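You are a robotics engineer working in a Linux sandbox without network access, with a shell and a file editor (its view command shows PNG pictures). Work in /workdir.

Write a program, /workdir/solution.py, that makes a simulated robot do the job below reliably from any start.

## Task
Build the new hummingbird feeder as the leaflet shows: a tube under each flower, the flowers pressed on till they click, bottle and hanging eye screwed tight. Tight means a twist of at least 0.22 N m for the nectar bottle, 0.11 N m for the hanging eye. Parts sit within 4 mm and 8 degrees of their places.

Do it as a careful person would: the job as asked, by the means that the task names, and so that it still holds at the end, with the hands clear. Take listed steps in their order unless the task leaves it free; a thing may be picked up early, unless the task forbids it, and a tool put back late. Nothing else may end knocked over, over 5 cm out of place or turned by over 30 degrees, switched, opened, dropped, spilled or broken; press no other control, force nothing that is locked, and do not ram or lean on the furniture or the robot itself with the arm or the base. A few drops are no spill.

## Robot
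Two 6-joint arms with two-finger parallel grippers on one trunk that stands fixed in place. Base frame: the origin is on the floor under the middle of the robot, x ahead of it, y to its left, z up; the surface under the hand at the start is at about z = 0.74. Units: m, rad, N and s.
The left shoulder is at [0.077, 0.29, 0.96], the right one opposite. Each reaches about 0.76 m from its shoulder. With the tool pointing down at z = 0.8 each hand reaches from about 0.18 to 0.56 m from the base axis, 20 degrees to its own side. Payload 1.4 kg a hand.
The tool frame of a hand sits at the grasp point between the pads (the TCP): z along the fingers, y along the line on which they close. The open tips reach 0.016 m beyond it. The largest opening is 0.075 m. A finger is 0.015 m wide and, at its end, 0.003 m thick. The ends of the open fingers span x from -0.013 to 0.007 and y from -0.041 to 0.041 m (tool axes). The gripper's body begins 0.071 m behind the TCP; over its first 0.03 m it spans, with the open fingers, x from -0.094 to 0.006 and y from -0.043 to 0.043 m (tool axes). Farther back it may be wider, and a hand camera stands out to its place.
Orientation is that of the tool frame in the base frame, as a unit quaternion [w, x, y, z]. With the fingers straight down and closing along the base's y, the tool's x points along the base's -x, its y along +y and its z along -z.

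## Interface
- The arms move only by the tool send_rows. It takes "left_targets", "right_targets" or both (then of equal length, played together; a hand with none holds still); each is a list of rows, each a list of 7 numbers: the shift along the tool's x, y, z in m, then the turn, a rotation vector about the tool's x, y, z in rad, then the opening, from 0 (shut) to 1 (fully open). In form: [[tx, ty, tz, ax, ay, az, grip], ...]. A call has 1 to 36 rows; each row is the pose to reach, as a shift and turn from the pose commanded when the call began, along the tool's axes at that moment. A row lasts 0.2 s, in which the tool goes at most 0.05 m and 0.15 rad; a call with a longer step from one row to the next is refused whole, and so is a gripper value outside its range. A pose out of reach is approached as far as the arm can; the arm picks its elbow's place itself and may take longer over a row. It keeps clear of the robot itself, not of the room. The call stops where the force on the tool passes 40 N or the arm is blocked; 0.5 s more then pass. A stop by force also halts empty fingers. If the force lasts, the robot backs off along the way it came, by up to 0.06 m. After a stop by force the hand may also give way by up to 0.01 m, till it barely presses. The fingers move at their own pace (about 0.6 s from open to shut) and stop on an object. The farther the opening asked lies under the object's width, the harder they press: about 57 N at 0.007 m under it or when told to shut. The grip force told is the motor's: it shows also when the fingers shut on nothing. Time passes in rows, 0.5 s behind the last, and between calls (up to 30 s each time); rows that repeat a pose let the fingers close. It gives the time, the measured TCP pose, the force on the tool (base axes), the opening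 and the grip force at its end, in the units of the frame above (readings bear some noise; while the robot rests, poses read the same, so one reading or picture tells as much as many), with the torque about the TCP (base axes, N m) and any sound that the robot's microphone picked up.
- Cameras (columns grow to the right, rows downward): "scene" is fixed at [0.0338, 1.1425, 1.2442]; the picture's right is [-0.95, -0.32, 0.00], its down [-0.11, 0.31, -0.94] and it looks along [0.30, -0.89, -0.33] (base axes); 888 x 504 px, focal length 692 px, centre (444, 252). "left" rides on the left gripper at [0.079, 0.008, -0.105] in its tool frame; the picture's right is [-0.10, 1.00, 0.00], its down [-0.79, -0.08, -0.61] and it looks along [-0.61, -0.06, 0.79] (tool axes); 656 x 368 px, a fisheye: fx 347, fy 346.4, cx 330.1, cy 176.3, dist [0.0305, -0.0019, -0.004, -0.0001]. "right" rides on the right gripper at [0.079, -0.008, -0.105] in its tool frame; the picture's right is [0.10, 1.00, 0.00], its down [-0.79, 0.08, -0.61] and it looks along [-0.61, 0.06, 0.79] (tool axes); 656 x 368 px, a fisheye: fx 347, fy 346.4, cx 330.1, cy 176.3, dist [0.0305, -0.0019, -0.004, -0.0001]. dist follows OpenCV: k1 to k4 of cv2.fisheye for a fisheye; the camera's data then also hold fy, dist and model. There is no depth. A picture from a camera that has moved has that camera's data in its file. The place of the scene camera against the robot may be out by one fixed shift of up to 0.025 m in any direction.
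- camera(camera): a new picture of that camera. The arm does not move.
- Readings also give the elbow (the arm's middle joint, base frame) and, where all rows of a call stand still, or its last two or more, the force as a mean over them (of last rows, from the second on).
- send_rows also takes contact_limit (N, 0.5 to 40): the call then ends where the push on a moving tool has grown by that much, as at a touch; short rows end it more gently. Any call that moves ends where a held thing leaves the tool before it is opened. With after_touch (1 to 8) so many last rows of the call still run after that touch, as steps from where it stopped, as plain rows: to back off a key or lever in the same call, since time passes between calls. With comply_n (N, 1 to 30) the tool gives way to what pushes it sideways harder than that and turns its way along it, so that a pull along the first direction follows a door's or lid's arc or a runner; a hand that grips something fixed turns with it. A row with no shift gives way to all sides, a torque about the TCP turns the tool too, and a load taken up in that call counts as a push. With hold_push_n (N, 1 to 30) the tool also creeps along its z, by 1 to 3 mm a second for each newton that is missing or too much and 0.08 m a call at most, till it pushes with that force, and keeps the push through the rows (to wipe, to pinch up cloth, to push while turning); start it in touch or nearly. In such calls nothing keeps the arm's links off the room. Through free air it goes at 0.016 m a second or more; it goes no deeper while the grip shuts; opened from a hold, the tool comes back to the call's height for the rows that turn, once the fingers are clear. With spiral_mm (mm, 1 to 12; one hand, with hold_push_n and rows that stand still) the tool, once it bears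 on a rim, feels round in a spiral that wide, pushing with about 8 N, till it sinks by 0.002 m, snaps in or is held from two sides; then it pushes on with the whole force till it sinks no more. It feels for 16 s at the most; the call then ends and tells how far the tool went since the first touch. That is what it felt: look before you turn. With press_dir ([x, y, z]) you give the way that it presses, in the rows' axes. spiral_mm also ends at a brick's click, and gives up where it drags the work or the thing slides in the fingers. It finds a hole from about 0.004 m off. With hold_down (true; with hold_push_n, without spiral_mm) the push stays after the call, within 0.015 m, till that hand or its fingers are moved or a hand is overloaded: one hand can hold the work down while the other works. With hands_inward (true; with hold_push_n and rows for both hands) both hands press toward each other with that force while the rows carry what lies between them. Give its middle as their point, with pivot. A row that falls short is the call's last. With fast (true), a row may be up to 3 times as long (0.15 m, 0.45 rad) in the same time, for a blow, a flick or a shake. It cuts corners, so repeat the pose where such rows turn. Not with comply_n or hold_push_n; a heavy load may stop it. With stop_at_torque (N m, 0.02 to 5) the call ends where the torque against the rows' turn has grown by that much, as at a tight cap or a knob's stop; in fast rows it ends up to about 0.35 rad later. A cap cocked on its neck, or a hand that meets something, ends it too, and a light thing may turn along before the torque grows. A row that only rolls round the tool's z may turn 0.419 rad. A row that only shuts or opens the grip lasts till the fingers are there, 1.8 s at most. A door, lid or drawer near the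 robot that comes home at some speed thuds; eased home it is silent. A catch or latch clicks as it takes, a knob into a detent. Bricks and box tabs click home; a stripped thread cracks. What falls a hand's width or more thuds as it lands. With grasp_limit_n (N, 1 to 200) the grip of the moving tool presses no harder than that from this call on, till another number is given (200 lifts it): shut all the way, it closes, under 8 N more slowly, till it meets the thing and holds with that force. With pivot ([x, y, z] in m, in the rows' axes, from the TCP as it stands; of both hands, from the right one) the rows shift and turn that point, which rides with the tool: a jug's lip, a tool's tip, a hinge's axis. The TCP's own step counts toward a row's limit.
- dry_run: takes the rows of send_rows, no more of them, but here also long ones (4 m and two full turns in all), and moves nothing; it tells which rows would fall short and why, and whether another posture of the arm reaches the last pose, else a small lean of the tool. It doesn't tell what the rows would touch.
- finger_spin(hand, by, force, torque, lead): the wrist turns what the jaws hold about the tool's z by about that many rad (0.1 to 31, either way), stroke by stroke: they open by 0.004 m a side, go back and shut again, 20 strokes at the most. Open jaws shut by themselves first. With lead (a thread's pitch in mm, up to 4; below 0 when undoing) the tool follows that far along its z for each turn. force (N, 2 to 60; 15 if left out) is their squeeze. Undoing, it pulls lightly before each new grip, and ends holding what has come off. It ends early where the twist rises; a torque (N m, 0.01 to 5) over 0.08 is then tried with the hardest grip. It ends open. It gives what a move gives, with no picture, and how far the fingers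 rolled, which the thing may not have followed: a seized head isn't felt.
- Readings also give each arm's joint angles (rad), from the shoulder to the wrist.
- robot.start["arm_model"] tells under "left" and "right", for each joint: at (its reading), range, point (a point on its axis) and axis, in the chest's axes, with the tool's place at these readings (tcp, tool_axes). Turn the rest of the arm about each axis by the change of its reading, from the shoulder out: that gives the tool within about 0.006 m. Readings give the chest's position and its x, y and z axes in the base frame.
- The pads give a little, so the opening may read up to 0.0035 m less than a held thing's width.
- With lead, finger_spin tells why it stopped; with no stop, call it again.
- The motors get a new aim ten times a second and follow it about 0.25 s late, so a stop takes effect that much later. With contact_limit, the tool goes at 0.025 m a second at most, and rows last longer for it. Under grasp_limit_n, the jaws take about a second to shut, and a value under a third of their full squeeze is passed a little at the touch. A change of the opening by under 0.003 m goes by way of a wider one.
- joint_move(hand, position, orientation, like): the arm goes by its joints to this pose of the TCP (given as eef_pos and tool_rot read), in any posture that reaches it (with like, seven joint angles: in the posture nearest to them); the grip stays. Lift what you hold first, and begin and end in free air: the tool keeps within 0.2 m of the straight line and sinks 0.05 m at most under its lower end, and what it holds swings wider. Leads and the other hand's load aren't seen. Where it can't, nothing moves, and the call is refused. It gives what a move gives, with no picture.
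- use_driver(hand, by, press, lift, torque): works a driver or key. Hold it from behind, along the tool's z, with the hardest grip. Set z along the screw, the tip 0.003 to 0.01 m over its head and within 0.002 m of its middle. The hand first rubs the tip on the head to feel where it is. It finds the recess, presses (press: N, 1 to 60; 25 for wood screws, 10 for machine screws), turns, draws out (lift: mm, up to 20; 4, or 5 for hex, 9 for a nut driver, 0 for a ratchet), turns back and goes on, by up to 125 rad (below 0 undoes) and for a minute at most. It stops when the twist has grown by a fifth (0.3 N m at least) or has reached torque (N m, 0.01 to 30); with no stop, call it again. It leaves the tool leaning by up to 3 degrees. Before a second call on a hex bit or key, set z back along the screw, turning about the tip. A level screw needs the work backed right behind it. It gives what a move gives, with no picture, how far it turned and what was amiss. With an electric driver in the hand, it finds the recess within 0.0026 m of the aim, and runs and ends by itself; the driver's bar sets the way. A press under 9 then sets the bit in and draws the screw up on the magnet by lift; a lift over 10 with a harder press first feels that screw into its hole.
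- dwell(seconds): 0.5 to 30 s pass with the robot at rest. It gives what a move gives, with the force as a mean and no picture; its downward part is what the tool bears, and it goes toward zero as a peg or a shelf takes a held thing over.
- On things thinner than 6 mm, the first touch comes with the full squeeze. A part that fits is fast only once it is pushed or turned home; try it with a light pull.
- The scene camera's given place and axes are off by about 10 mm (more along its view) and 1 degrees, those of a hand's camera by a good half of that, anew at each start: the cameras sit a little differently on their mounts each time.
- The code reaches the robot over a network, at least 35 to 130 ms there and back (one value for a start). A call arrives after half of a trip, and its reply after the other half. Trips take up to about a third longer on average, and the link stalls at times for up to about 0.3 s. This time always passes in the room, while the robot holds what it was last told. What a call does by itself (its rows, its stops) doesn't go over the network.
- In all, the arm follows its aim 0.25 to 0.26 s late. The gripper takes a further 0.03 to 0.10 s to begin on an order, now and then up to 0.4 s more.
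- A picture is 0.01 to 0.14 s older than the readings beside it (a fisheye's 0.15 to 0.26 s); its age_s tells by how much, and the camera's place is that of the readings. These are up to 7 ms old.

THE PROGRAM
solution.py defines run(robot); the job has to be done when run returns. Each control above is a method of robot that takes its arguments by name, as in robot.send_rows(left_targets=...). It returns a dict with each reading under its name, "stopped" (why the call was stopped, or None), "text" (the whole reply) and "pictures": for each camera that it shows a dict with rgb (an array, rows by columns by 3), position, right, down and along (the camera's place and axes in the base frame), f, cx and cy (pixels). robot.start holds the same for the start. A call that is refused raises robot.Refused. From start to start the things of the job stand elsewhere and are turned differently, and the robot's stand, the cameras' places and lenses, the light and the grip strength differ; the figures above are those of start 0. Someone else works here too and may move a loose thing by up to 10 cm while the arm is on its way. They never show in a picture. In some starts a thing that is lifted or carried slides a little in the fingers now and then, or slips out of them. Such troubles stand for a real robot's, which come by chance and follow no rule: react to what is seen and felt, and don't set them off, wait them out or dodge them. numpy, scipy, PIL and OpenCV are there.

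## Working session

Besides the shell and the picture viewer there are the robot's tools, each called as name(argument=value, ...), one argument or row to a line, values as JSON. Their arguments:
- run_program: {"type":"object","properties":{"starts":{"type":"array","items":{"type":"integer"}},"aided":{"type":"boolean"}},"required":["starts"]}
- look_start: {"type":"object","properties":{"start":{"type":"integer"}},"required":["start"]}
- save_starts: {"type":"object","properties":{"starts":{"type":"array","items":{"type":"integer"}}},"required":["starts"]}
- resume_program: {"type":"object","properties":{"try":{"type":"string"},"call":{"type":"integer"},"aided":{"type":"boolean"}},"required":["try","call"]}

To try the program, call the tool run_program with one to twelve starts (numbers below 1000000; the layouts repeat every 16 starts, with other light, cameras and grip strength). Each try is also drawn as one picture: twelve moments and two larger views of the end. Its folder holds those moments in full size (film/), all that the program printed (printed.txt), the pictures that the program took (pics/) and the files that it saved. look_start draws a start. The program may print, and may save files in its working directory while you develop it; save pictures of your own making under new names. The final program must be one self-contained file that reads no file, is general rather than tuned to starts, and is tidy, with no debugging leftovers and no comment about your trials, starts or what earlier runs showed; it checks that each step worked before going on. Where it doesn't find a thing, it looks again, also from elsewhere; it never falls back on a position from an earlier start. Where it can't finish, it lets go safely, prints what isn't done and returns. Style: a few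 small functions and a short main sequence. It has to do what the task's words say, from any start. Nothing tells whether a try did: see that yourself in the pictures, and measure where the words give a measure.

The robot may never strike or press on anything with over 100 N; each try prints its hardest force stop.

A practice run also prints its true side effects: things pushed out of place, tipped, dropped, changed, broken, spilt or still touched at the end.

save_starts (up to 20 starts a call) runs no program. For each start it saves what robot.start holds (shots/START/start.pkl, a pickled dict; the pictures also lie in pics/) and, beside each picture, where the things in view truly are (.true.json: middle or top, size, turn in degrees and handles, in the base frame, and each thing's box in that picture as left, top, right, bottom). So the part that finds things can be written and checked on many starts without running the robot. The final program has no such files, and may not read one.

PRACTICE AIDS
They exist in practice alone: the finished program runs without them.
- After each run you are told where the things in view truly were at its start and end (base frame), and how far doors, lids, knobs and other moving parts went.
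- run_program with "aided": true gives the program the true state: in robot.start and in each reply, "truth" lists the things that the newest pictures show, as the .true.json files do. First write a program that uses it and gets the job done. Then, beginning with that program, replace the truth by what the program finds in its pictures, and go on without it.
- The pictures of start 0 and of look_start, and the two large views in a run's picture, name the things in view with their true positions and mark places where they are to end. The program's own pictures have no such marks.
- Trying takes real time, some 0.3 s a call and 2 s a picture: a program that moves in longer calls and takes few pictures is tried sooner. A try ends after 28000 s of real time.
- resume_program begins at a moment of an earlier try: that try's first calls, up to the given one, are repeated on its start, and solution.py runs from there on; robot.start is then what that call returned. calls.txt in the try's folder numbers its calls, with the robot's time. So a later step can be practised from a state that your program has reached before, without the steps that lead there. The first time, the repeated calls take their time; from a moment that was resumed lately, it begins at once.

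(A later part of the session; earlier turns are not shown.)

```bash
cd /workdir && ls runs/* runs/002_start0/pics | head -80; cut -c1-400 runs/002_start0/printed.txt; cat runs/002_start0/calls.txt | head -5
```

```text
runs/002_start0:
calls.txt
film
film.png
log.pkl
pics
printed.txt
solution.py

runs/002_start0/pics:
000_left.json
000_left.png
000_right.json
000_right.png
000_scene.json
000_scene.png
002_right.json
002_right.png
004_right.json
004_right.png
006_right.json
006_right.png
009_right.json
009_right.png
011_right.json
011_right.png
013_right.json
013_right.png
015_right.json
015_right.png
018_right.json
018_right.png
020_right.json
020_right.png
022_right.json
022_right.png
024_right.json
024_right.png
027_right.json
027_right.png
029_right.json
029_right.png
031_left.json
031_left.png
033_left.json
033_left.png
036_left.json
036_left.png
038_left.json
038_left.png
040_left.json
040_left.png
/workdir/runs/002_start0 ['Refused', 'start']
[{'name': 'feeder basin', 'centre': [0.439, -0.072, 0.773], 'size': [0.222, 0.211, 0.065], 'yaw': 168.0, 'tilt': 0, 'foot_top_z': [0.74, 0.805]}, {'name': 'feeder cover', 'centre': [0.691, 0.164, 0.751], 'size': [0.156, 0.15, 0.022], 'yaw': 6.0, 'tilt': 0, 'foot_top_z': [0.74, 0.762]}, {'name': 'feed tube', 'centre': [0.37, 0.402, 0.756], 'size': [0.014, 0.014, 0.032], 'yaw': 128.0, 'tilt': 0, 'fo
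right err [-7.1  2.3  2.8] [0.5 1.  1.8] None [-3.8, -1.1, -3.3] 2.2 0.86 []
t: 2.2
left_eef_pos: [0.3026, 0.1424, 0.9617]
left_tool_rot: [0.004, 0.007, 1.0, 0.003]
left_wrist_force: [-0.1, 0.2, 0.0]
left_ft_torque: [0.0, 0.0, 0.0]
left_width: 0.0748
left_grip_force: 0.0
left_joint angles: [0.508, 0.209, 0.0, 1.667, 1.264, 1.578, 0.494]
left_elbow: [0.1247, 0.2652, 1.2172]
right_eef_pos: [0.4429, -0.1977, 1.0228]
right_tool_rot: [0.141, -0.015, 0.99, 0.007]
right_wrist_force: [-3.8, -1.1, -3.3]
right_ft_torque: [-0.03, 0.12, 0.04]
right_width: 0.0749
right_grip_force: 0.1
right_joint angles: [0.26, 0.421, 0.0, 1.131, 1.312, 1.625, 0.222]
right_elbow: [0.1823, -0.2669, 1.2015]
right joints allow a turn about the tool's z of: [1.745, -2.443]
chest position: [-0.0, -0.0, 0.96]
chest axes: [[1.0, 0.0, 0.0], [0.0, 1.0, 0.0], [0.0, 0.0, 1.0]]
dict_keys(['stopped', 'text', 't', 'left_eef_pos', 'left_tool_rot', 'left_wrist_force', 'left_ft_torque', 'left_width', 'left_grip_force', 'left_joint angles', 'left_elbow', 'right_eef_pos', 'right_tool_rot', 'right_wrist_force', 'right_ft_torque', 'right_width', 'right_grip_force', 'right_joint angles', 'right_elbow', "right joints allow a turn about the tool's z of", 'chest position', 'chest axe
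pic 1 1.17
taken
dict_keys(['stopped', 'text', 'taken', 'truth', 'pictures'])
right err [-10.1  -1.1   5.5] [0.1 2.1 1.7] None [1.4, 0.7, 2.7] 3.8 0.65 []
pic 2 0.98
right err [-9.6 -3.6  0.3] [-1.2  2.6  0.8] None [-0.2, -0.9, 0.2] 4.8 0.41 []
pic 3 0.88
right err [  5.2   0.8 -10.5] [-0.  -0.3 -2.1] None [0.1, -0.1, -2.2] 6.3 0.54 []
pic 4 1.29
right err [-9.  -2.6  1.6] [-0.5  2.  -0.9] None [-0.7, 0.8, 1.6] 7.3 0.39 []
pic 5 1.12
right err [12.2 -6.3  1. ] [ 0.2 -4.9  0.8] None [-6.4, -3.3, -2.1] 9.4 0.79 []
pic 6 1.03
right err [ 1.8 -5.4 10.3] [-0.5 -2.3  0.1] None [0.6, 0.9, 0.9] 10.4 0.42 []
pic 7 0.93
right err [-44.1  -4.   14.9] [-0.5 -2.5 -0.5] None [0.2, -0.2, -0.3] 11.4 0.4 []
pic 8 1.15
right err [-54.5 -10.2   2.9] [-1.   1.9  1.6] None [2.5, 1.5, -1.0] 13.1 0.65 []
pic 9 1.23
right err [-43.8  -2.3   4.9] [ 0.3 -1.3  2. ] None [2.4, 1.9, 0.2] 14.1 0.42 []
pic 10 0.97
right err [-39.4  -7.    9.3] [-1.  -4.6 -2.2] None [-3.6, -0.6, 0.3] 16.1 0.81 []
pic 11 1.04
right err [-50.   -5.1  13.8] [-0.1 -1.4 -1.4] None [-4.0, 0.3, 0.1] 17.2 0.42 []
pic 12 1.14
right err [-35.2 -10.3  20.7] [-0.7 -5.6  0.9] None [-5.3, 1.2, 0.1] 18.4 0.5 []
pic 13 0.92
[{'name': 'feeder basin', 'centre': [0.439, -0.072, 0.773], 'size': [0.222, 0.211, 0.065], 'yaw': 168.0, 'tilt': 0, 'foot_top_z': [0.74, 0.805]}, {'name': 'feeder cover', 'centre': [0.691, 0.164, 0.751], 'size': [0.156, 0.15, 0.022], 'yaw': 6.0, 'tilt': 0, 'foot_top_z': [0.74, 0.762]}, {'name': 'feed tube', 'centre': [0.37, 0.402, 0.756], 'size': [0.014, 0.014, 0.032], 'yaw': 128.0, 'tilt': 0, 'fo
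left err [-119.5  -11.6   47.6] [-1.7  1.4  0.1] None [-1.7, -0.4, 0.5] 20.5 0.79 []
pic 14 1.01
left err [-155.   -10.    93.7] [-1.1 -8.5  0.1] None [-4.3, 0.8, 0.0] 21.4 0.38 []
pic 15 0.9
left err [-159.1   -3.5   69.5] [ 0.9 -4.9  1.6] None [7.9, 1.1, 1.5] 23.1 0.65 []
pic 16 1.11
left err [-156.8   -7.2   56. ] [ 0.3 -4.8  0.6] None [3.2, 0.3, 0.6] 24.9 0.7 []
pic 17 0.97
left err [-147.3    0.    45.8] [ 1.3 -7.8  1.1] None [2.1, 1.0, 0.8] 26.1 0.47 []
pic 18 1.0
1 2.2 s send_rows
2 2.2 s camera
3 3.8 s send_rows
4 3.9 s camera
5 4.8 s send_rows
```

```bash
cd /workdir && cat > mont.py <<'E'
import sys,cv2,numpy as np,glob
def mont(ims,cols,out,scale=1,labels=None):
    ims=[cv2.resize(i,None,fx=scale,fy=scale,interpolation=cv2.INTER_CUBIC if scale>=1 else cv2.INTER_AREA) for i in ims]
    h=max(i.shape[0] for i in ims);w=max(i.shape[1] for i in ims)
    rows=(len(ims)+cols-1)//cols
    M=np.zeros((rows*h,cols*w,3),np.uint8)
    for k,i in enumerate(ims):
        if i.ndim==2:i=cv2.cvtColor(i,cv2.COLOR_GRAY2BGR)
        i=i.copy()
        if labels: cv2.putText(i,str(labels[k]),(3,14),0,0.5,(0,255,255),1)
        M[k//cols*h:k//cols*h+i.shape[0],k%cols*w:k%cols*w+i.shape[1]]=i
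    cv2.imwrite(out,M)
if __name__=='__main__':
    d=sys.argv[1];cols=int(sys.argv[2]);scale=float(sys.argv[3])
    fs=[glob.glob(f'{d}/pics/{int(n):03d}_*.png')[0] for n in sys.argv[4:]]
    mont([cv2.imread(f) for f in fs],cols,'v/m.png',scale,[f.split('/')[-1] for f in fs])
E
python3 -c "
from mont import *
mont([cv2.imread(f'runs/002_start0/pics/{n:03d}_right.png')[::-1,::-1] for n in (4,6,9,11)],2,'v/m.png',1.4)"
```

```text
(no output)
```

View /workdir/v/m.png

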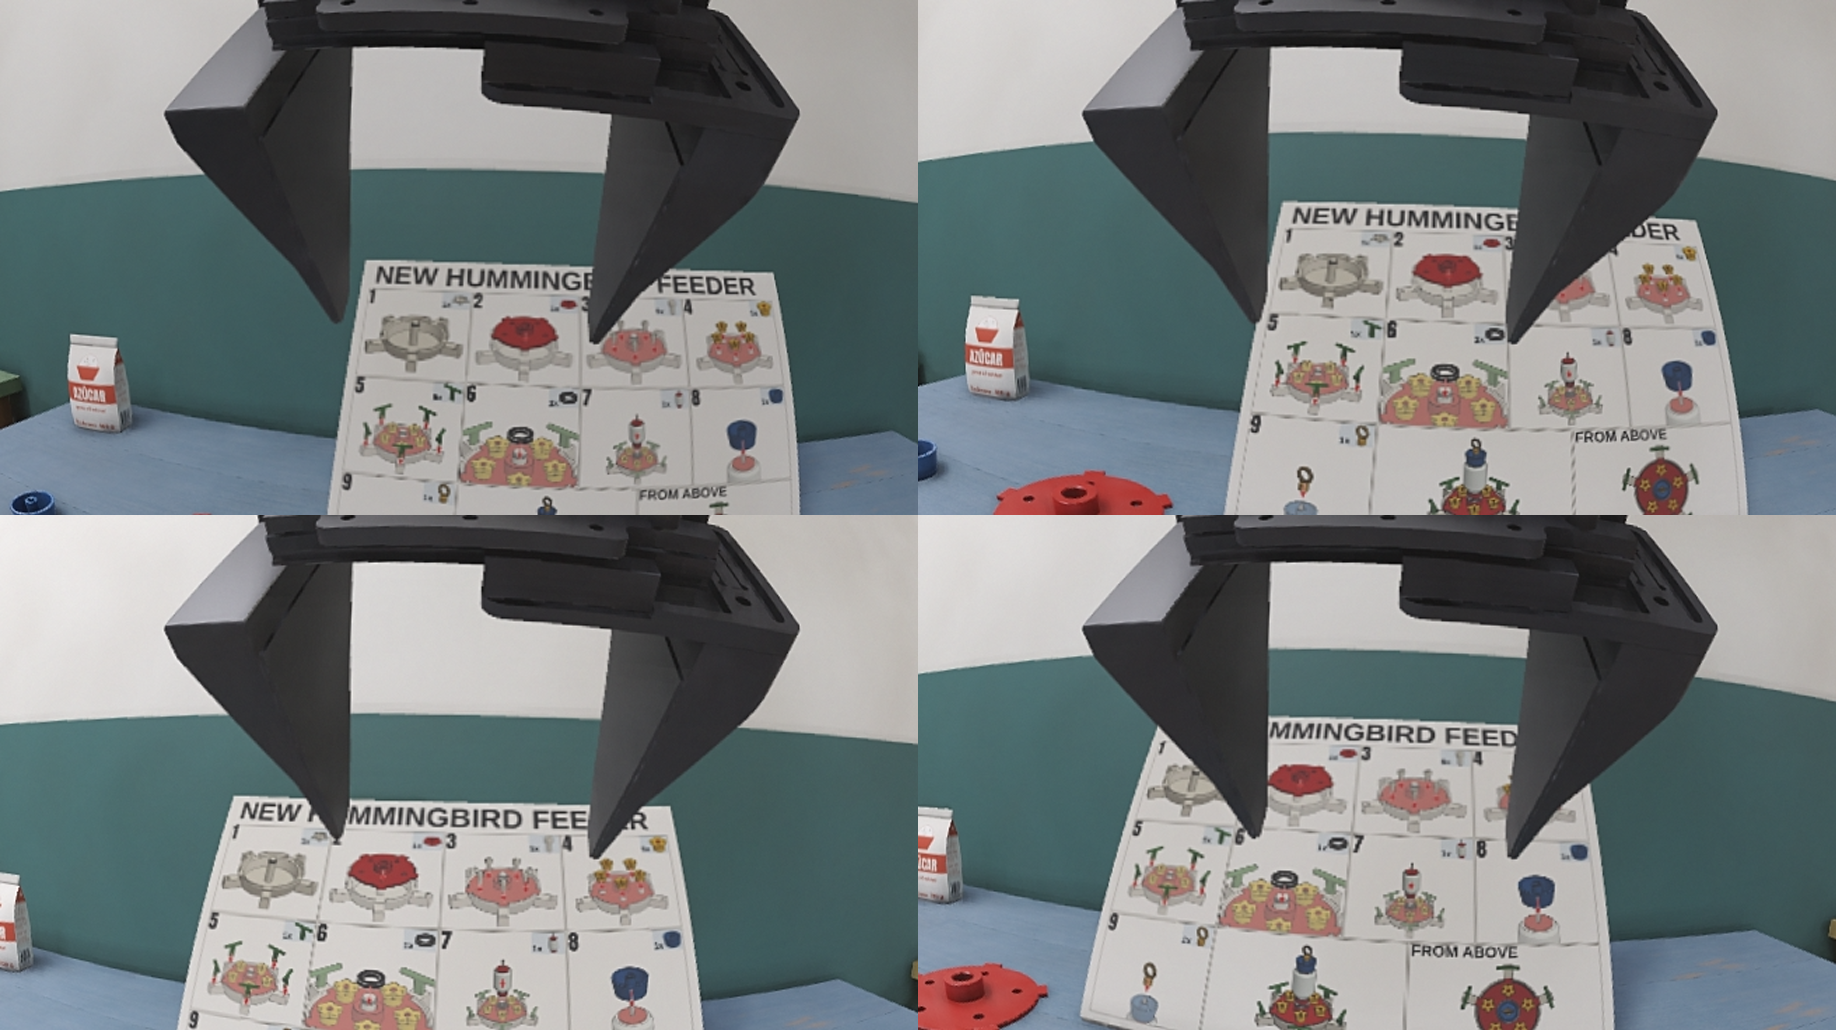

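```bash
cd /workdir && python3 -c "
from mont import *
mont([cv2.imread(f'runs/002_start0/pics/{n:03d}_right.png')[::-1,::-1] for n in (15,18,20,22,24,29)],2,'v/m.png',1.4)"
```

```text
(no output)
```

View /workdir/v/m.png

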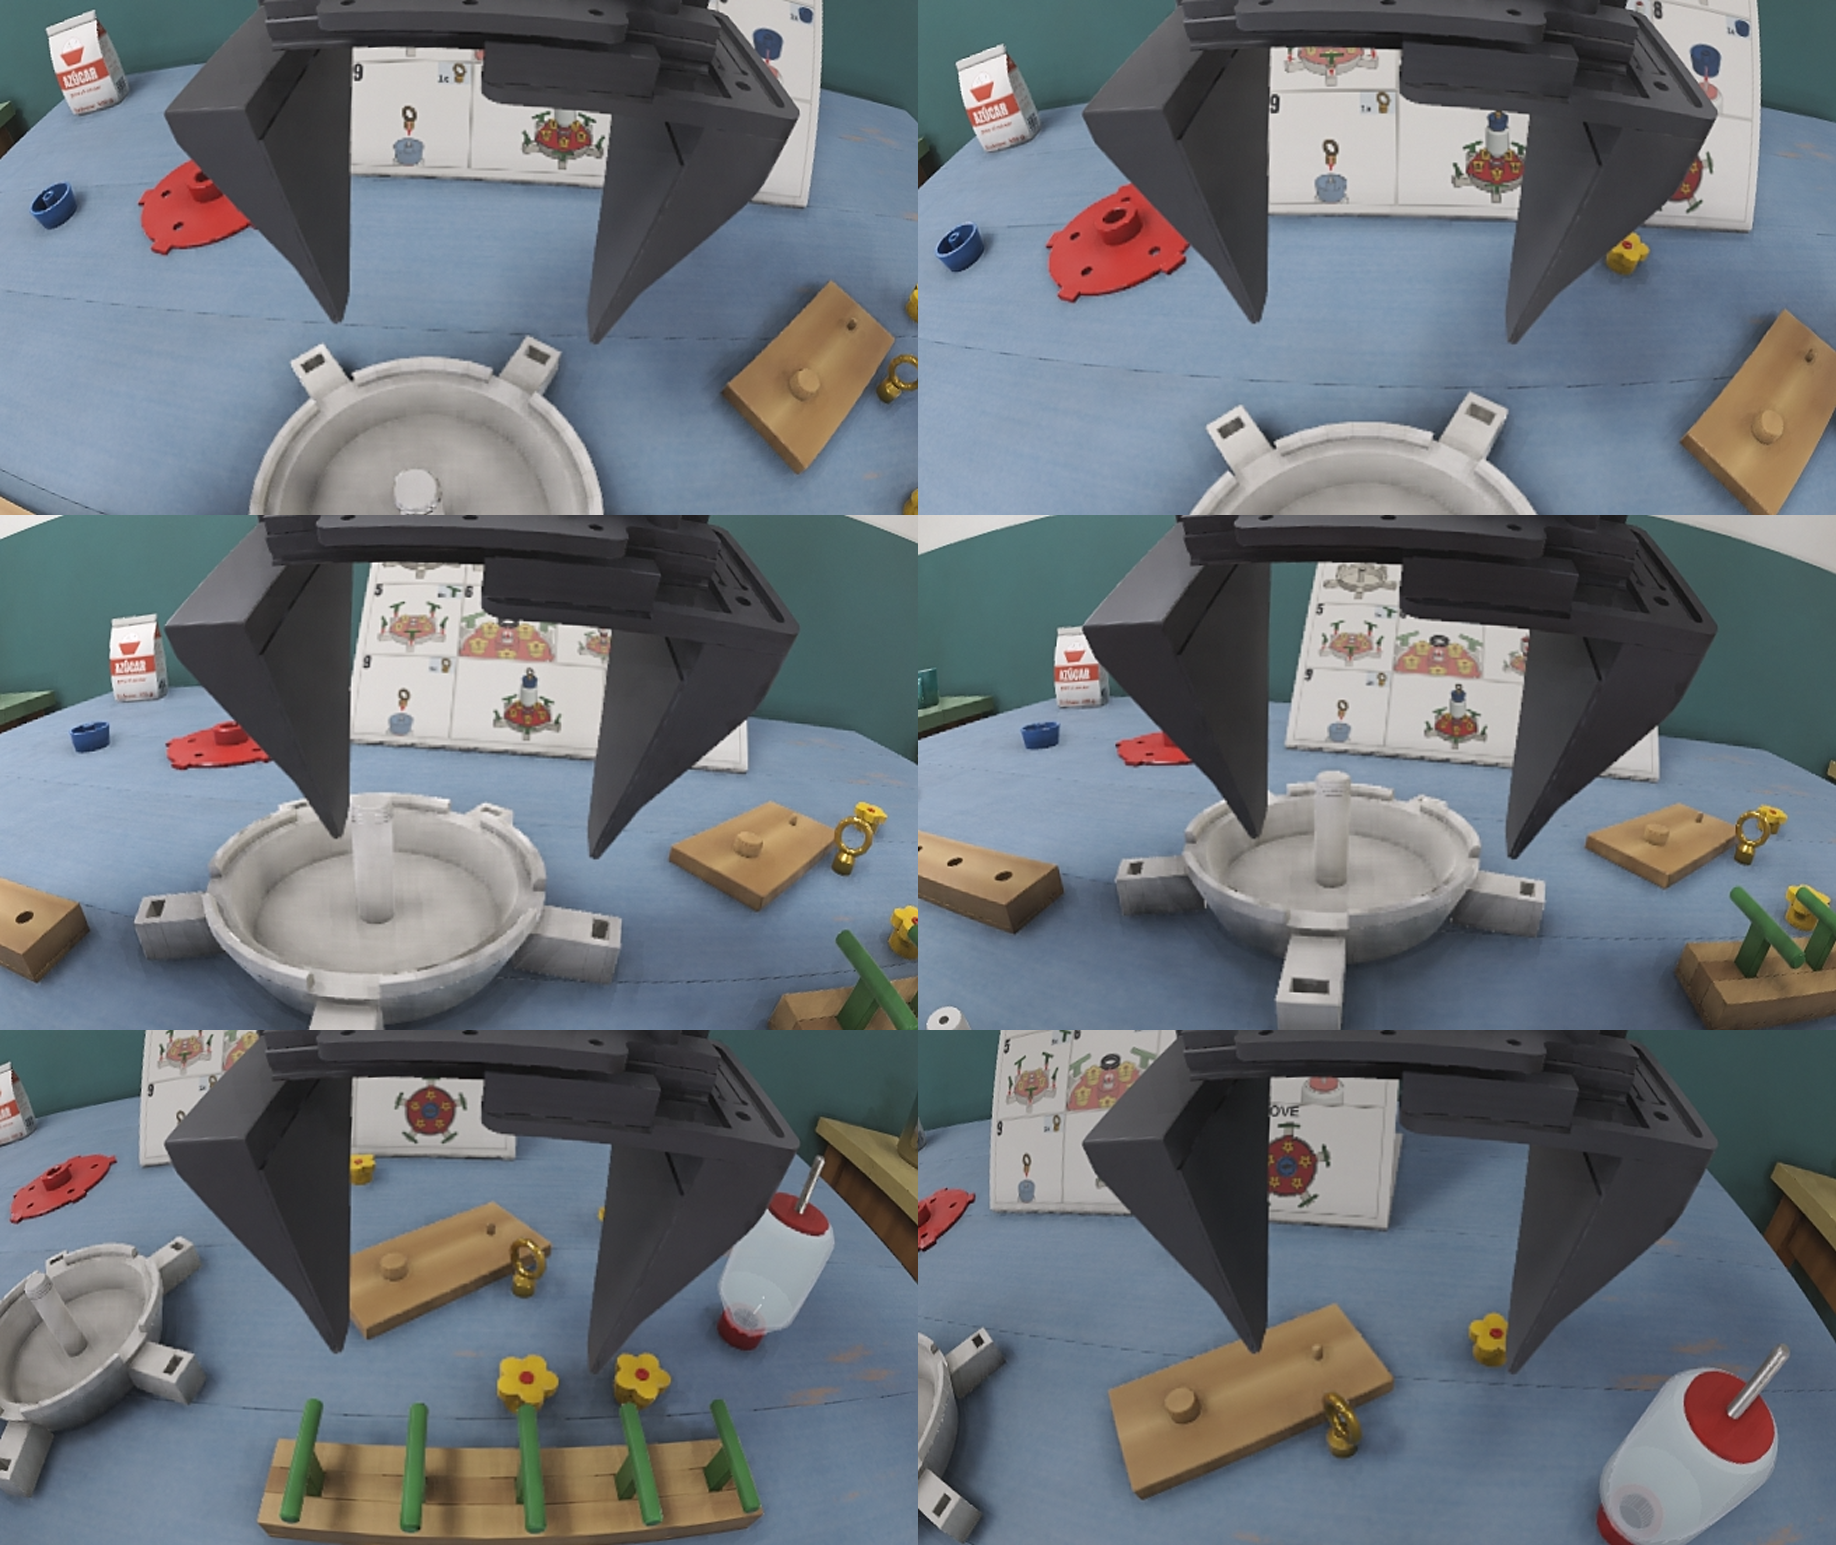

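```bash
cd /workdir && cat > k0.py <<'E'
import pickle,numpy as np
from scipy.spatial.transform import Rotation as Rot
np.set_printoptions(precision=4,suppress=True,linewidth=160)
def chain(m,q):
    R=np.eye(3);t=np.zeros(3);P=[];A=[]
    for i in range(7):
        a=np.array(m['axis'][i]);p=np.array(m['point'][i])
        P.append(R@p+t);A.append(R@a)
        if np.linalg.norm(a)<.5: continue
        r=Rot.from_rotvec(a/np.linalg.norm(a)*(q[i]-m['at'][i])).as_matrix()
        t=R@(p-r@p)+t;R=R@r
    return np.array(P),np.array(A),R@np.array(m['tcp'])+t,R@np.array(m['tool_axes']).T
for s in (0,3,9):
  d=pickle.load(open(f'shots/{s}/start.pkl','rb'))
  for side in ('left','right'):
    m=d['arm_model'][side]
    P,A,p,R=chain(m,[0,0,0,np.pi/2,0,np.pi/2,0])
    if s==0: print(side,'\n',np.hstack([P,A]))
    print(p,R.ravel(), np.array(m['at'])-d[side+'_joint angles'])
for s in range(16):
  d=pickle.load(open(f'shots/{s}/start.pkl','rb'))
  for side in ('left','right'):
    c=d['pictures'][side];q=d[side+'_tool_rot'];R=Rot.from_quat(q[1:]+q[:1]).as_matrix()
    if s<4: print(s,side,R.T@(c['position']-d[side+'_eef_pos']),R.T@c['along'],R.T@c['right'],c['f'],c['fy'],c['cx'],c['cy'],c['dist'],c['rgb'].shape)
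E
python3 k0.py
```

```text
left 
 [[ 0.06    0.3    -0.0409  0.      0.     -1.    ]
 [ 0.0801  0.3     0.      0.0001  1.      0.    ]
 [ 0.0801  0.3     0.      0.      0.      0.    ]
 [ 0.08    0.3     0.2639  0.0001  1.      0.    ]
 [ 0.325   0.3     0.324   0.0001  1.      0.    ]
 [ 0.399   0.3     0.3635 -0.0002  0.      1.    ]
 [ 0.4343  0.3     0.324  -1.      0.0002 -0.0002]]
[0.5653 0.2999 0.28  ] [ 0.0001  0.0001  1.     -0.0001  1.     -0.0002 -1.     -0.0001  0.0002] [ 0.0001  0.0003  0.     -0.0011 -0.0009  0.0001 -0.0004]
right 
 [[ 0.06   -0.3    -0.0409  0.      0.      1.    ]
 [ 0.08   -0.3     0.     -0.0001  1.      0.    ]
 [ 0.08   -0.3     0.      0.      0.      0.    ]
 [ 0.08   -0.3     0.264  -0.0001  1.      0.    ]
 [ 0.3249 -0.2999  0.3241 -0.0001  1.      0.    ]
 [ 0.399  -0.3     0.3636  0.0001  0.     -1.    ]
 [ 0.4342 -0.3     0.324   1.      0.0001  0.0001]]
[ 0.5653 -0.3     0.2801] [ 0.     -0.0001  1.      0.0001  1.      0.0001 -1.      0.0001  0.0001] [-0.0002 -0.001   0.      0.0007  0.0008  0.0001 -0.0007]
[0.5653 0.3    0.28  ] [-0.      0.0001  1.      0.      1.     -0.0001 -1.     -0.      0.    ] [ 0.001  -0.0003  0.      0.0008 -0.0004  0.0008  0.0005]
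[ 0.5653 -0.3     0.2801] [ 0.     -0.0001  1.      0.      1.      0.0002 -1.      0.     -0.    ] [ 0.0002  0.0004  0.     -0.0003  0.0005 -0.0008  0.0004]
[0.5652 0.3    0.2799] [-0.0002  0.0001  1.      0.      1.     -0.     -1.      0.0001 -0.0001] [ 0.001  -0.001   0.     -0.0002 -0.0009  0.0005 -0.0009]
[ 0.5654 -0.3     0.28  ] [-0. -0.  1. -0.  1. -0. -1.  0.  0.] [-0.0004 -0.0002  0.     -0.0005  0.0008  0.      0.0006]
0 left [ 0.0794  0.0079 -0.1057] [-0.609  -0.0591  0.791 ] [-0.097   0.9953 -0.0003] 347.0 346.4 330.1 176.3 [ 0.0305 -0.0019 -0.004  -0.0001] (368, 656, 3)
0 right [ 0.0806 -0.0089 -0.1055] [-0.6096  0.0607  0.7905] [0.0991 0.995  0.0001] 347.0 346.4 330.1 176.3 [ 0.0305 -0.0019 -0.004  -0.0001] (368, 656, 3)
1 left [ 0.0795  0.0078 -0.1058] [-0.6076 -0.0609  0.7919] [-0.0989  0.9952  0.0007] 347.0 346.4 330.1 176.3 [ 0.0305 -0.0019 -0.004  -0.0001] (368, 656, 3)
1 right [ 0.0796 -0.009  -0.1051] [-0.6081  0.0602  0.7915] [ 0.0966  0.9954 -0.0016] 347.0 346.4 330.1 176.3 [ 0.0305 -0.0019 -0.004  -0.0001] (368, 656, 3)
2 left [ 0.0796  0.0078 -0.1058] [-0.6113 -0.0604  0.789 ] [-0.0979  0.9953  0.0003] 347.0 346.4 330.1 176.3 [ 0.0305 -0.0019 -0.004  -0.0001] (368, 656, 3)
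2 right [ 0.0811 -0.0078 -0.1051] [-0.6119  0.0582  0.7888] [0.0969 0.9953 0.0018] 347.0 346.4 330.1 176.3 [ 0.0305 -0.0019 -0.004  -0.0001] (368, 656, 3)
3 left [ 0.0789  0.0079 -0.1062] [-0.6088 -0.0591  0.7911] [-0.0982  0.9951 -0.0014] 347.0 346.4 330.1 176.3 [ 0.0305 -0.0019 -0.004  -0.0001] (368, 656, 3)
3 right [ 0.0808 -0.0065 -0.1053] [-0.6111  0.0596  0.7893] [0.0973 0.9953 0.0001] 347.0 346.4 330.1 176.3 [ 0.0305 -0.0019 -0.004  -0.0001] (368, 656, 3)
```

```bash
cd /workdir && mkdir -p src && cat > src/kin.py <<'E'
import numpy as np
from scipy.spatial.transform import Rotation

DOWN = np.diag([-1.0, 1.0, -1.0])
FOOT = {'left': np.array([0.06, 0.3, 0.96]), 'right': np.array([0.06, -0.3, 0.96])}
UPPER, FORE, FORE_BEND = 0.264, np.hypot(0.245, 0.06), np.arctan2(0.06, 0.245)
WRIST_TO_TCP = np.array([0.044, 0.0, 0.1663])
FLANGE = np.array([[0.0, 0, 1], [0, 1, 0], [-1, 0, 0]])
Q_LOW = np.array([-2.58, -1.536, 0.035, -1.536, -1.536, -2.059])
Q_HIGH = np.array([2.58, 2.059, 3.054, 1.536, 1.536, 2.059])
def rot(v): return Rotation.from_rotvec(v).as_matrix()
def rotvec(R): return Rotation.from_matrix(R).as_rotvec()
def rx(a): return rot([a,0,0])
def ry(a): return rot([0,a,0])
def rz(a): return rot([0,0,a])
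def q2R(q): return Rotation.from_quat([q[1],q[2],q[3],q[0]]).as_matrix()
def fk(side,q,full=False):
    p=FOOT[side].copy();R=np.eye(3);P=[];A=[]
    for ax,a,link in (((0,0,1),q[0],(0.02,0,0)),((0,1,0),q[1],(0,0,UPPER)),((0,1,0),q[2]-np.pi/2,(0.245,0,0.06)),((0,1,0),q[3],(0.074,0,0)),((0,0,-1),q[4],(0,0,0)),((1,0,0),q[5],FLANGE@WRIST_TO_TCP)):
        P.append(p);A.append(R@ax)
        R=R@rot(np.array(ax)*a);p=p+R@link
    if full: return p,R@FLANGE,np.vstack([np.cross(A,p-np.array(P)).T,np.array(A).T])
    return p,R@FLANGE
def ik(side,p,R,margin=0.0):
    w=np.asarray(p)-R@WRIST_TO_TCP-FOOT[side]
    q1=np.arctan2(w[1],w[0]);M=rz(-q1)@R@FLANGE.T
    q5=-np.arcsin(np.clip(M[1,0],-1,1));phi=np.arctan2(-M[2,0],M[0,0]);q6=np.arctan2(-M[1,2],M[1,1])
    x=np.hypot(w[0],w[1])-0.02-0.074*np.cos(phi);z=w[2]+0.074*np.sin(phi)
    c=(x*x+z*z-UPPER**2-FORE**2)/(2*UPPER*FORE)
    if abs(c)>1: return None
    e=np.arccos(c);q2=np.arctan2(x,z)-np.arctan2(FORE*np.sin(e),UPPER+FORE*c);q3=e+FORE_BEND
    q=np.array([q1,q2,q3,phi-q2-q3+np.pi/2,q5,q6])
    if (q<Q_LOW+margin).any() or (q>Q_HIGH-margin).any(): return None
    return q
def readq(o,side):
    q=np.array(o[side+'_joint angles'],float)[[0,1,3,4,5,6]];q[4]-=np.pi/2
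    if side=='left': q[[0,4,5]]*=-1
    return q
E
cat > t1.py <<'E'
import sys;sys.path.insert(0,'src')
from kin import *
import pickle
np.set_printoptions(precision=4,suppress=True,linewidth=160)
for s in range(3):
  d=pickle.load(open(f'shots/{s}/start.pkl','rb'))
  for side in FOOT:
    q=readq(d,side);p,R=fk(side,q);c=d['pictures'][side]
    print(p-d[side+'_eef_pos'],rotvec(R.T@q2R(d[side+'_tool_rot'])),abs(ik(side,p,R)-q).max(),R.T@(c['position']-p))
for tilt in (0,10,20,30,45,60,75,90):
  for yaw in (0,90):
    out=[]
    for z in (0.755,0.79,0.85,0.9,0.95,1.0,1.05):
      rs=[r for r in np.arange(0.05,0.9,0.002) if ik('right',FOOT['right']*[1,1,0]+[r,0,z],ry(-np.radians(tilt))@rz(np.radians(yaw))@DOWN) is not None]
      out.append('%.2f:%.3f-%.3f'%(z,min(rs),max(rs)))
    print(tilt,yaw,*out)
E
python3 t1.py
cat > solution.py <<'E'
import sys;sys.path.insert(0,'/workdir/src')
from kin import *
import pickle,time
np.set_printoptions(precision=4,suppress=True,linewidth=160)
LOG=[]
class Arm:
    def __init__(s,robot,side):
        s.r=robot;s.side=side;s.q=readq(robot.start,side);s.g=1.
    def play(s,qs,tag='',**kw):
        p0,R0=fk(s.side,s.q);rows=[]
        for q in qs:
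            p,R=fk(s.side,q);rows.append([*(R0.T@(p-p0)),*rotvec(R0.T@R),s.g])
        o=s.r.send_rows(**{s.side+'_targets':rows},**kw);s.q=np.array(qs[-1])
        LOG.append((tag,s.side,s.q.copy(),{k:v for k,v in o.items() if k!='truth'}));return o
    def go(s,q,tag=''):
        n=int(abs(q-s.q).max()/0.06)+1
        return s.play([s.q+(q-s.q)*(i+1)/n for i in range(n)],tag)
def run(robot):
    R=Arm(robot,'right')
    R.play([R.q],'still')
    q0=ik('right',[0.42,-0.12,0.88],rz(0.45)@DOWN)
    R.go(q0,'go')
    for i in range(2):R.play([q0]*10,'wait')
    for k in list(range(0,16))+list(range(16,-16,-1))+list(range(-16,1)):
        R.go(q0+np.array([1,-1,1,2,2,2])*k*0.003,'sweep')
    rng=np.random.default_rng(0)
    for i in range(30):
        R.go(q0+rng.uniform(-1,1,6)*[.1,.06,.06,.15,.15,.15],'rand')
    pickle.dump(LOG,open('log.pkl','wb'))
E
```

```text
[-0.0004  0.0003 -0.0003] [-0.0005 -0.0031 -0.    ] 1.1102230246251565e-15 [ 0.0793  0.0076 -0.1058]
[ 0.0003 -0.0002 -0.0001] [-0.0015  0.0001 -0.    ] 3.469446951953614e-16 [ 0.0809 -0.0089 -0.1056]
[-0.0002  0.0003  0.0001] [-0.0006 -0.0003 -0.    ] 2.220446049250313e-16 [ 0.0793  0.0075 -0.1057]
[ 0.      0.0001 -0.0001] [0.0013 0.0003 0.002 ] 6.661338147750939e-16 [ 0.0795 -0.0089 -0.1052]
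[-0.0003 -0.      0.0003] [-0.0008  0.0012  0.    ] 4.440892098500626e-16 [ 0.0792  0.0078 -0.1056]
[-0.0002  0.0002  0.0001] [-0.0002  0.0025  0.0001] 6.661338147750939e-16 [ 0.0806 -0.008  -0.1052]Traceback (most recent call last):
  File "/workdir/t1.py", line 15, in <module>
    out.append('%.2f:%.3f-%.3f'%(z,min(rs),max(rs)))
                                   ~~~^^^^
ValueError: min() iterable argument is empty
```

run_program(
  starts=[0,1],
  aided=true,
)

```text
start 0: the program ran to its end; ended at 99 s after 99 calls; force stops 0; side effects: none; picture: runs/003_start0/film.png
truly, at the start (base frame, m): feeder basin middle [0.439, -0.072, 0.773], turned 168.0 degrees; feeder cover middle [0.691, 0.164, 0.751], turned 6.0 degrees; feed tube middle [0.37, 0.402, 0.756], turned 128.0 degrees; feeder perch middle [0.36, -0.263, 0.765], turned -90.0 degrees; feed tube middle [0.281, 0.132, 0.756], turned 107.0 degrees; feeder perch middle [0.36, -0.309, 0.765], turned -90.0 degrees; feed tube middle [0.269, 0.03, 0.756], turned 160.0 degrees; feeder perch middle [0.36, -0.355, 0.765], turned -90.0 degrees; feed tube middle [0.335, 0.379, 0.756], turned -86.0 degrees; feeder perch middle [0.36, -0.401, 0.765], turned -90.0 degrees; feed tube middle [0.314, 0.22, 0.756], turned 134.0 degrees; feeder perch middle [0.36, -0.447, 0.765], turned -90.0 degrees; seal ring middle [0.461, 0.369, 0.743], turned 110.0 degrees; ant moat middle [0.664, 0.349, 0.753], turned -36.0 degrees; feeder flower middle [0.423, -0.361, 0.75], turned -154.0 degrees; feeder flower middle [0.425, -0.425, 0.75], turned -89.0 degrees
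truly, at the end (base frame, m): feeder basin middle [0.439, -0.072, 0.773], turned 168.0 degrees; feeder cover middle [0.691, 0.164, 0.751], turned 6.0 degrees; feed tube middle [0.37, 0.402, 0.756], turned 128.0 degrees; feeder perch middle [0.36, -0.263, 0.765], turned -90.0 degrees; feed tube middle [0.281, 0.132, 0.756], turned 107.0 degrees; feeder perch middle [0.36, -0.309, 0.765], turned -90.0 degrees; feed tube middle [0.269, 0.03, 0.756], turned 160.0 degrees; feeder perch middle [0.36, -0.355, 0.765], turned -90.0 degrees; feed tube middle [0.335, 0.379, 0.756], turned -86.0 degrees; feeder perch middle [0.36, -0.401, 0.765], turned -90.0 degrees; feed tube middle [0.314, 0.22, 0.756], turned 134.0 degrees; feeder perch middle [0.36, -0.447, 0.765], turned -90.0 degrees; seal ring middle [0.461, 0.369, 0.743], turned 110.0 degrees; ant moat middle [0.664, 0.349, 0.753], turned -36.0 degrees; feeder flower middle [0.423, -0.361, 0.75], turned -154.0 degrees; feeder flower middle [0.425, -0.425, 0.75], turned -89.0 degrees

start 1: the program ran to its end; ended at 97 s after 99 calls; force stops 0; side effects: none; picture: runs/003_start1/film.png
truly, at the start (base frame, m): feeder basin middle [0.511, -0.006, 0.773], turned -92.0 degrees; feeder cover middle [0.623, 0.323, 0.751], turned 153.0 degrees; feed tube middle [0.378, 0.1, 0.756], turned -114.0 degrees; feeder perch middle [0.318, -0.11, 0.765], turned -88.0 degrees; feed tube middle [0.45, 0.185, 0.756], turned -119.0 degrees; feeder perch middle [0.319, -0.156, 0.765], turned -88.0 degrees; feed tube middle [0.364, 0.143, 0.756], turned 53.0 degrees; feeder perch middle [0.321, -0.202, 0.765], turned -88.0 degrees; feed tube middle [0.387, 0.458, 0.756], turned -46.0 degrees; feeder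 perch middle [0.322, -0.248, 0.765], turned -88.0 degrees; feed tube middle [0.358, 0.044, 0.756], turned -11.0 degrees; feeder perch middle [0.323, -0.294, 0.765], turned -88.0 degrees; seal ring middle [0.296, 0.318, 0.743], turned 3.0 degrees; ant moat middle [0.463, 0.459, 0.753], turned -146.0 degrees; feeder flower middle [0.511, 0.154, 0.75], turned 84.0 degrees; feeder flower middle [0.431, -0.44, 0.75], turned -133.0 degrees
truly, at the end (base frame, m): feeder basin middle [0.511, -0.006, 0.773], turned -92.0 degrees; feeder cover middle [0.623, 0.323, 0.751], turned 153.0 degrees; feed tube middle [0.378, 0.1, 0.756], turned -114.0 degrees; feeder perch middle [0.318, -0.11, 0.765], turned -88.0 degrees; feed tube middle [0.45, 0.185, 0.756], turned -119.0 degrees; feeder perch middle [0.319, -0.156, 0.765], turned -88.0 degrees; feed tube middle [0.364, 0.143, 0.756], turned 53.0 degrees; feeder perch middle [0.321, -0.202, 0.765], turned -88.0 degrees; feed tube middle [0.387, 0.458, 0.756], turned -46.0 degrees; feeder perch middle [0.322, -0.248, 0.765], turned -88.0 degrees; feed tube middle [0.358, 0.044, 0.756], turned -11.0 degrees; feeder perch middle [0.323, -0.294, 0.765], turned -88.0 degrees; seal ring middle [0.296, 0.318, 0.743], turned 3.0 degrees; ant moat middle [0.463, 0.459, 0.753], turned -146.0 degrees; feeder flower middle [0.511, 0.154, 0.75], turned 84.0 degrees; feeder flower middle [0.431, -0.44, 0.75], turned -133.0 degrees
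```

```bash
cd /workdir; ls -l --time-style=full-iso runs/003*/log.pkl runs/003*/solution.py; sed -i 's/min(rs),max(rs)/min(rs+[9]),max(rs+[0])/' t1.py; python3 t1.py | tail -16; cat > t2.py <<'E'
import sys;sys.path.insert(0,'src')
from kin import *
import pickle
np.set_printoptions(precision=1,suppress=True,linewidth=160)
for st in (0,1):
  L=pickle.load(open(f'runs/003_start{st}/log.pkl','rb'))
  E=[];T=[];prev=None
  for i,(tag,side,qc,o) in enumerate(L):
    q=readq(o,side);J=fk(side,q,True)[2];tau=J.T@np.r_[o[side+'_wrist_force'],o[side+'_ft_torque']]
    E.append(qc-q);T.append(tau)
    if st==0 and (tag!='sweep' and i<78 or i%3==0 and i<70): print(tag,round(o['t'],1),'cmd',((qc-L[1][2])*1000).round().astype(int),'err',((qc-q)*1000).round().astype(int),'tau',tau)
  E=np.array(E);T=np.array(T)
  for j in range(6):
    k=np.polyfit(E[:,j],T[:,j],1);print(j,'%.1f %.2f res %.3f'%(*k,np.std(T[:,j]-np.polyval(k,E[:,j]))),np.percentile(E[4:68,j],[15,85])*1000,np.percentile(E[68:,j],[20,80])*1000)
E
python3 t2.py
```

```text
-rw-r--r-- 1 agent agent 190124 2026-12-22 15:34:41.845166196 +0000 runs/003_start0/log.pkl
-rw-r--r-- 1 agent agent   1210 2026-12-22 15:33:48.920250111 +0000 runs/003_start0/solution.py
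-rw-r--r-- 1 agent agent 190124 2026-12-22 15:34:40.464742459 +0000 runs/003_start1/log.pkl
-rw-r--r-- 1 agent agent   1210 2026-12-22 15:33:48.231376448 +0000 runs/003_start1/solution.py
0 0 0.76:0.054-0.490 0.79:0.050-0.486 0.85:0.050-0.474 0.90:0.050-0.452 0.95:0.050-0.416 1.00:0.092-0.354 1.05:9.000-0.000
0 90 0.76:0.088-0.532 0.79:0.052-0.528 0.85:0.050-0.516 0.90:0.050-0.494 0.95:0.058-0.458 1.00:0.128-0.396 1.05:9.000-0.000
10 0 0.76:0.094-0.532 0.79:0.060-0.528 0.85:0.050-0.516 0.90:0.050-0.500 0.95:0.050-0.476 1.00:0.072-0.434 1.05:0.146-0.360
10 90 0.76:0.132-0.574 0.79:0.100-0.570 0.85:0.050-0.560 0.90:0.050-0.544 0.95:0.058-0.520 1.00:0.102-0.482 1.05:0.170-0.416
20 0 0.76:0.138-0.574 0.79:0.108-0.572 0.85:0.050-0.560 0.90:0.050-0.544 0.95:0.050-0.522 1.00:0.058-0.492 1.05:0.102-0.448
20 90 0.76:0.176-0.616 0.79:0.156-0.612 0.85:0.050-0.602 0.90:0.050-0.588 0.95:0.072-0.568 1.00:0.094-0.542 1.05:0.130-0.504
30 0 0.76:0.184-0.616 0.79:0.164-0.614 0.85:0.066-0.604 0.90:0.050-0.588 0.95:0.050-0.568 1.00:0.050-0.540 1.05:0.076-0.506
30 90 0.76:0.218-0.654 0.79:0.208-0.652 0.85:0.050-0.644 0.90:0.062-0.632 0.95:0.090-0.614 1.00:0.104-0.590 1.05:0.120-0.558
45 0 0.76:0.244-0.674 0.79:0.238-0.674 0.85:0.134-0.666 0.90:0.112-0.654 0.95:0.088-0.638 1.00:0.088-0.614 1.05:0.088-0.584
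45 90 0.76:0.050-0.702 0.79:0.050-0.704 0.85:0.050-0.700 0.90:0.050-0.692 0.95:0.116-0.678 1.00:0.126-0.658 1.05:0.134-0.632
60 0 0.76:0.320-0.720 0.79:0.292-0.722 0.85:0.278-0.720 0.90:0.180-0.712 0.95:0.154-0.700 1.00:0.124-0.682 1.05:0.124-0.658
60 90 0.76:0.076-0.734 0.79:0.076-0.740 0.85:0.076-0.742 0.90:0.076-0.738 0.95:0.138-0.730 1.00:0.146-0.716 1.05:0.150-0.696
75 0 0.76:0.460-0.746 0.79:0.432-0.752 0.85:0.338-0.756 0.90:0.314-0.754 0.95:0.216-0.748 1.00:0.190-0.736 1.05:0.150-0.718
75 90 0.76:0.092-0.746 0.79:0.092-0.754 0.85:0.092-0.764 0.90:0.092-0.766 0.95:0.146-0.764 1.00:0.160-0.756 1.05:0.162-0.742
90 0 0.76:0.580-0.750 0.79:0.566-0.760 0.85:0.526-0.772 0.90:0.464-0.776 0.95:0.340-0.774 1.00:0.238-0.768 1.05:0.216-0.758
90 90 0.76:0.098-0.732 0.79:0.098-0.746 0.85:0.098-0.762 0.90:0.098-0.770 0.95:0.098-0.774 1.00:0.330-0.772 1.05:0.220-0.766
still 1.3 cmd [-998 -629  345  278    7 -534] err [0 0 0 0 0 0] tau [ 0.   0.  -0.1 -0.1  0.   0. ]
go 5.2 cmd [0 0 0 0 0 0] err [ -2  24 -25 -15   2  17] tau [ 0.2  0.7  1.8  1.5 -0.  -0. ]
wait 7.8 cmd [0 0 0 0 0 0] err [ -4  22 -20 -15   2  10] tau [-0.4  0.5  1.6  1.4  0.2 -0.1]
wait 10.4 cmd [0 0 0 0 0 0] err [ -4  20 -18 -15   2  10] tau [ 0.2  0.7  1.9  1.6 -0.  -0.1]
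sweep 12.7 cmd [ 6 -6  6 12 12 12] err [  0  16 -12  -3  12  14] tau [-0.2  0.1  0.8  0.8  0.1 -0. ]
sweep 15.1 cmd [ 15 -15  15  30  30  30] err [ 4  7 -5 12 14 12] tau [-0.4 -0.1  0.4  0.4  0.2 -0.1]
sweep 17.5 cmd [ 24 -24  24  48  48  48] err [ 6 -2  4 18 13 11] tau [-0.3 -0.5 -0.6 -0.4  0.1 -0.1]
sweep 19.8 cmd [ 33 -33  33  66  66  66] err [ 6 -9  9 17 14 10] tau [ 0.1 -0.2 -1.  -0.9 -0.1 -0. ]
sweep 22.2 cmd [ 42 -42  42  84  84  84] err [  5 -17   6  12  14   9] tau [-0.1  0.  -0.5 -0.5  0.1 -0.1]
sweep 24.5 cmd [ 45 -45  45  90  90  90] err [  1 -20   4  11   8   6] tau [ 0.1 -0.5 -1.7 -1.5 -0.   0. ]
sweep 26.8 cmd [ 36 -36  36  72  72  72] err [ -5 -11  -5  -7  -8 -12] tau [ 0.1  0.2 -0.1 -0.2 -0.1  0. ]
sweep 29.1 cmd [ 27 -27  27  54  54  54] err [ -7  -3 -11 -20 -12 -11] tau [-0.   0.6  1.1  0.7  0.   0. ]
sweep 31.4 cmd [ 18 -18  18  36  36  36] err [ -9   6 -18 -12 -16 -13] tau [ 0.4  0.5  1.   0.8 -0.1  0.1]
sweep 33.9 cmd [ 9 -9  9 18 18 18] err [ -9  13 -18 -14 -17 -14] tau [ 0.1  0.7  1.7  1.3 -0.   0.1]
sweep 36.2 cmd [0 0 0 0 0 0] err [ -9  20 -18 -20 -16 -14] tau [ 0.2  0.8  2.   1.5 -0.   0.1]
sweep 38.5 cmd [ -9   9  -9 -18 -18 -18] err [-11  26 -22 -15 -16 -15] tau [ 0.2  0.4  1.7  1.6 -0.   0. ]
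sweep 40.9 cmd [-18  18 -18 -36 -36 -36] err [ -8  22 -17 -19 -18 -15] tau [ 0.4  0.7  1.6  1.2 -0.1  0.1]
sweep 43.2 cmd [-27  27 -27 -54 -54 -54] err [-10  24 -18 -18 -19 -18] tau [ 0.2  0.6  1.6  1.3 -0.   0.1]
sweep 45.5 cmd [-36  36 -36 -72 -72 -72] err [-10  26 -23 -18 -18 -18] tau [ 0.5  1.2  2.3  1.7 -0.1  0.2]
sweep 47.8 cmd [-45  45 -45 -90 -90 -90] err [-11  16  -9 -19 -18 -13] tau [ 0.2  1.2  2.4  1.8 -0.   0.1]
sweep 50.1 cmd [-42  42 -42 -84 -84 -84] err [-2 15 -8 -3  0 -2] tau [-0.1  0.3  0.5  0.4  0.1 -0. ]
sweep 52.4 cmd [-33  33 -33 -66 -66 -66] err [ 3  6 -1 15 13 16] tau [-0.2 -0.2 -0.6 -0.5 -0.  -0. ]
sweep 54.7 cmd [-24  24 -24 -48 -48 -48] err [ 7 -1  1 23 15 13] tau [-0.6 -0.6 -1.2 -0.9  0.2 -0.1]
sweep 57.0 cmd [-15  15 -15 -30 -30 -30] err [  5 -10  10  17  14  13] tau [ 0.  -0.4 -0.9 -0.7 -0.1 -0. ]
sweep 59.4 cmd [ -6   6  -6 -12 -12 -12] err [  7 -17   3  19  16  14] tau [-0.2 -0.6 -1.  -0.7  0.1 -0.1]
rand 62.0 cmd [  27  -28  -55 -145   94  124] err [  8 -31 -21 -23  24  21] tau [-0.1  1.   0.4 -0.2 -0.  -0. ]
rand 63.6 cmd [  21   28    5  131   95 -149] err [  2  17  21  24  13 -25] tau [-0.  -0.6 -0.2  0.2 -0.   0. ]
rand 65.0 cmd [ 71 -56  28 -97 109  12] err [  5 -32  10 -19  18  20] tau [-0.2 -0.6 -1.5 -1.2  0.1 -0.1]
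rand 66.0 cmd [ -40   -9  -57 -113   51   44] err [  1   8 -10 -15 -20  18] tau [-0.6  0.8  1.6  1.3  0.2 -0.1]
rand 67.5 cmd [ 23 -14  60 144  56  45] err [ 5  8 12 22 -9 10] tau [-0.1 -0.4 -0.6 -0.3  0.1 -0.1]
rand 68.5 cmd [ 38 -13 -44  66   8 -57] err [  8   6 -23 -14 -15 -22] tau [-0.2  0.8  1.4  0.9  0.1  0. ]
rand 69.5 cmd [ -3  47  52 -43  21 -53] err [ -7  15  10 -27  -1 -11] tau [ 0.  -0.3 -0.3 -0.  -0.1  0.1]
rand 70.6 cmd [ 19 -19 -13 117 -82  37] err [  5 -26 -24  26 -19  23] tau [-0.3  0.4  0.2 -0.1  0.2 -0.1]
rand 72.0 cmd [ -83   40   34  -78  113 -132] err [ -7  29   6 -21  22 -22] tau [ 0.1 -0.4 -0.2  0.1 -0.1  0. ]
0 -26.8 0.03 res 0.232 [-8.7  6.3] [-3.8  6.3]
1 10.2 0.10 res 0.519 [-12.9  23.3] [-29.1  22.5]
2 -75.5 -0.26 res 0.689 [-20.1   5.4] [-21.7  10. ]
3 -33.9 0.18 res 0.748 [-17.6  18.4] [-16.8  22.6]
4 1.5 -0.01 res 0.099 [-16.2  15.3] [-19.5  18.8]
5 -4.1 0.00 res 0.040 [-14.2  13.9] [-18.8  21.1]
0 -20.3 0.05 res 0.243 [-8.7  9.3] [-3.8  8.3]
1 13.5 0.08 res 0.468 [-16.3  18.8] [-35.6  16.8]
2 -74.8 0.05 res 0.698 [-14.6   9.4] [-9.5 20.2]
3 -35.3 0.09 res 0.832 [-12.6  13.4] [-19.   18.9]
4 0.5 -0.01 res 0.105 [-16.2  16.8] [-20.6  18.2]
5 -3.5 0.00 res 0.046 [-13.7  13.3] [-21.6  20.8]
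```

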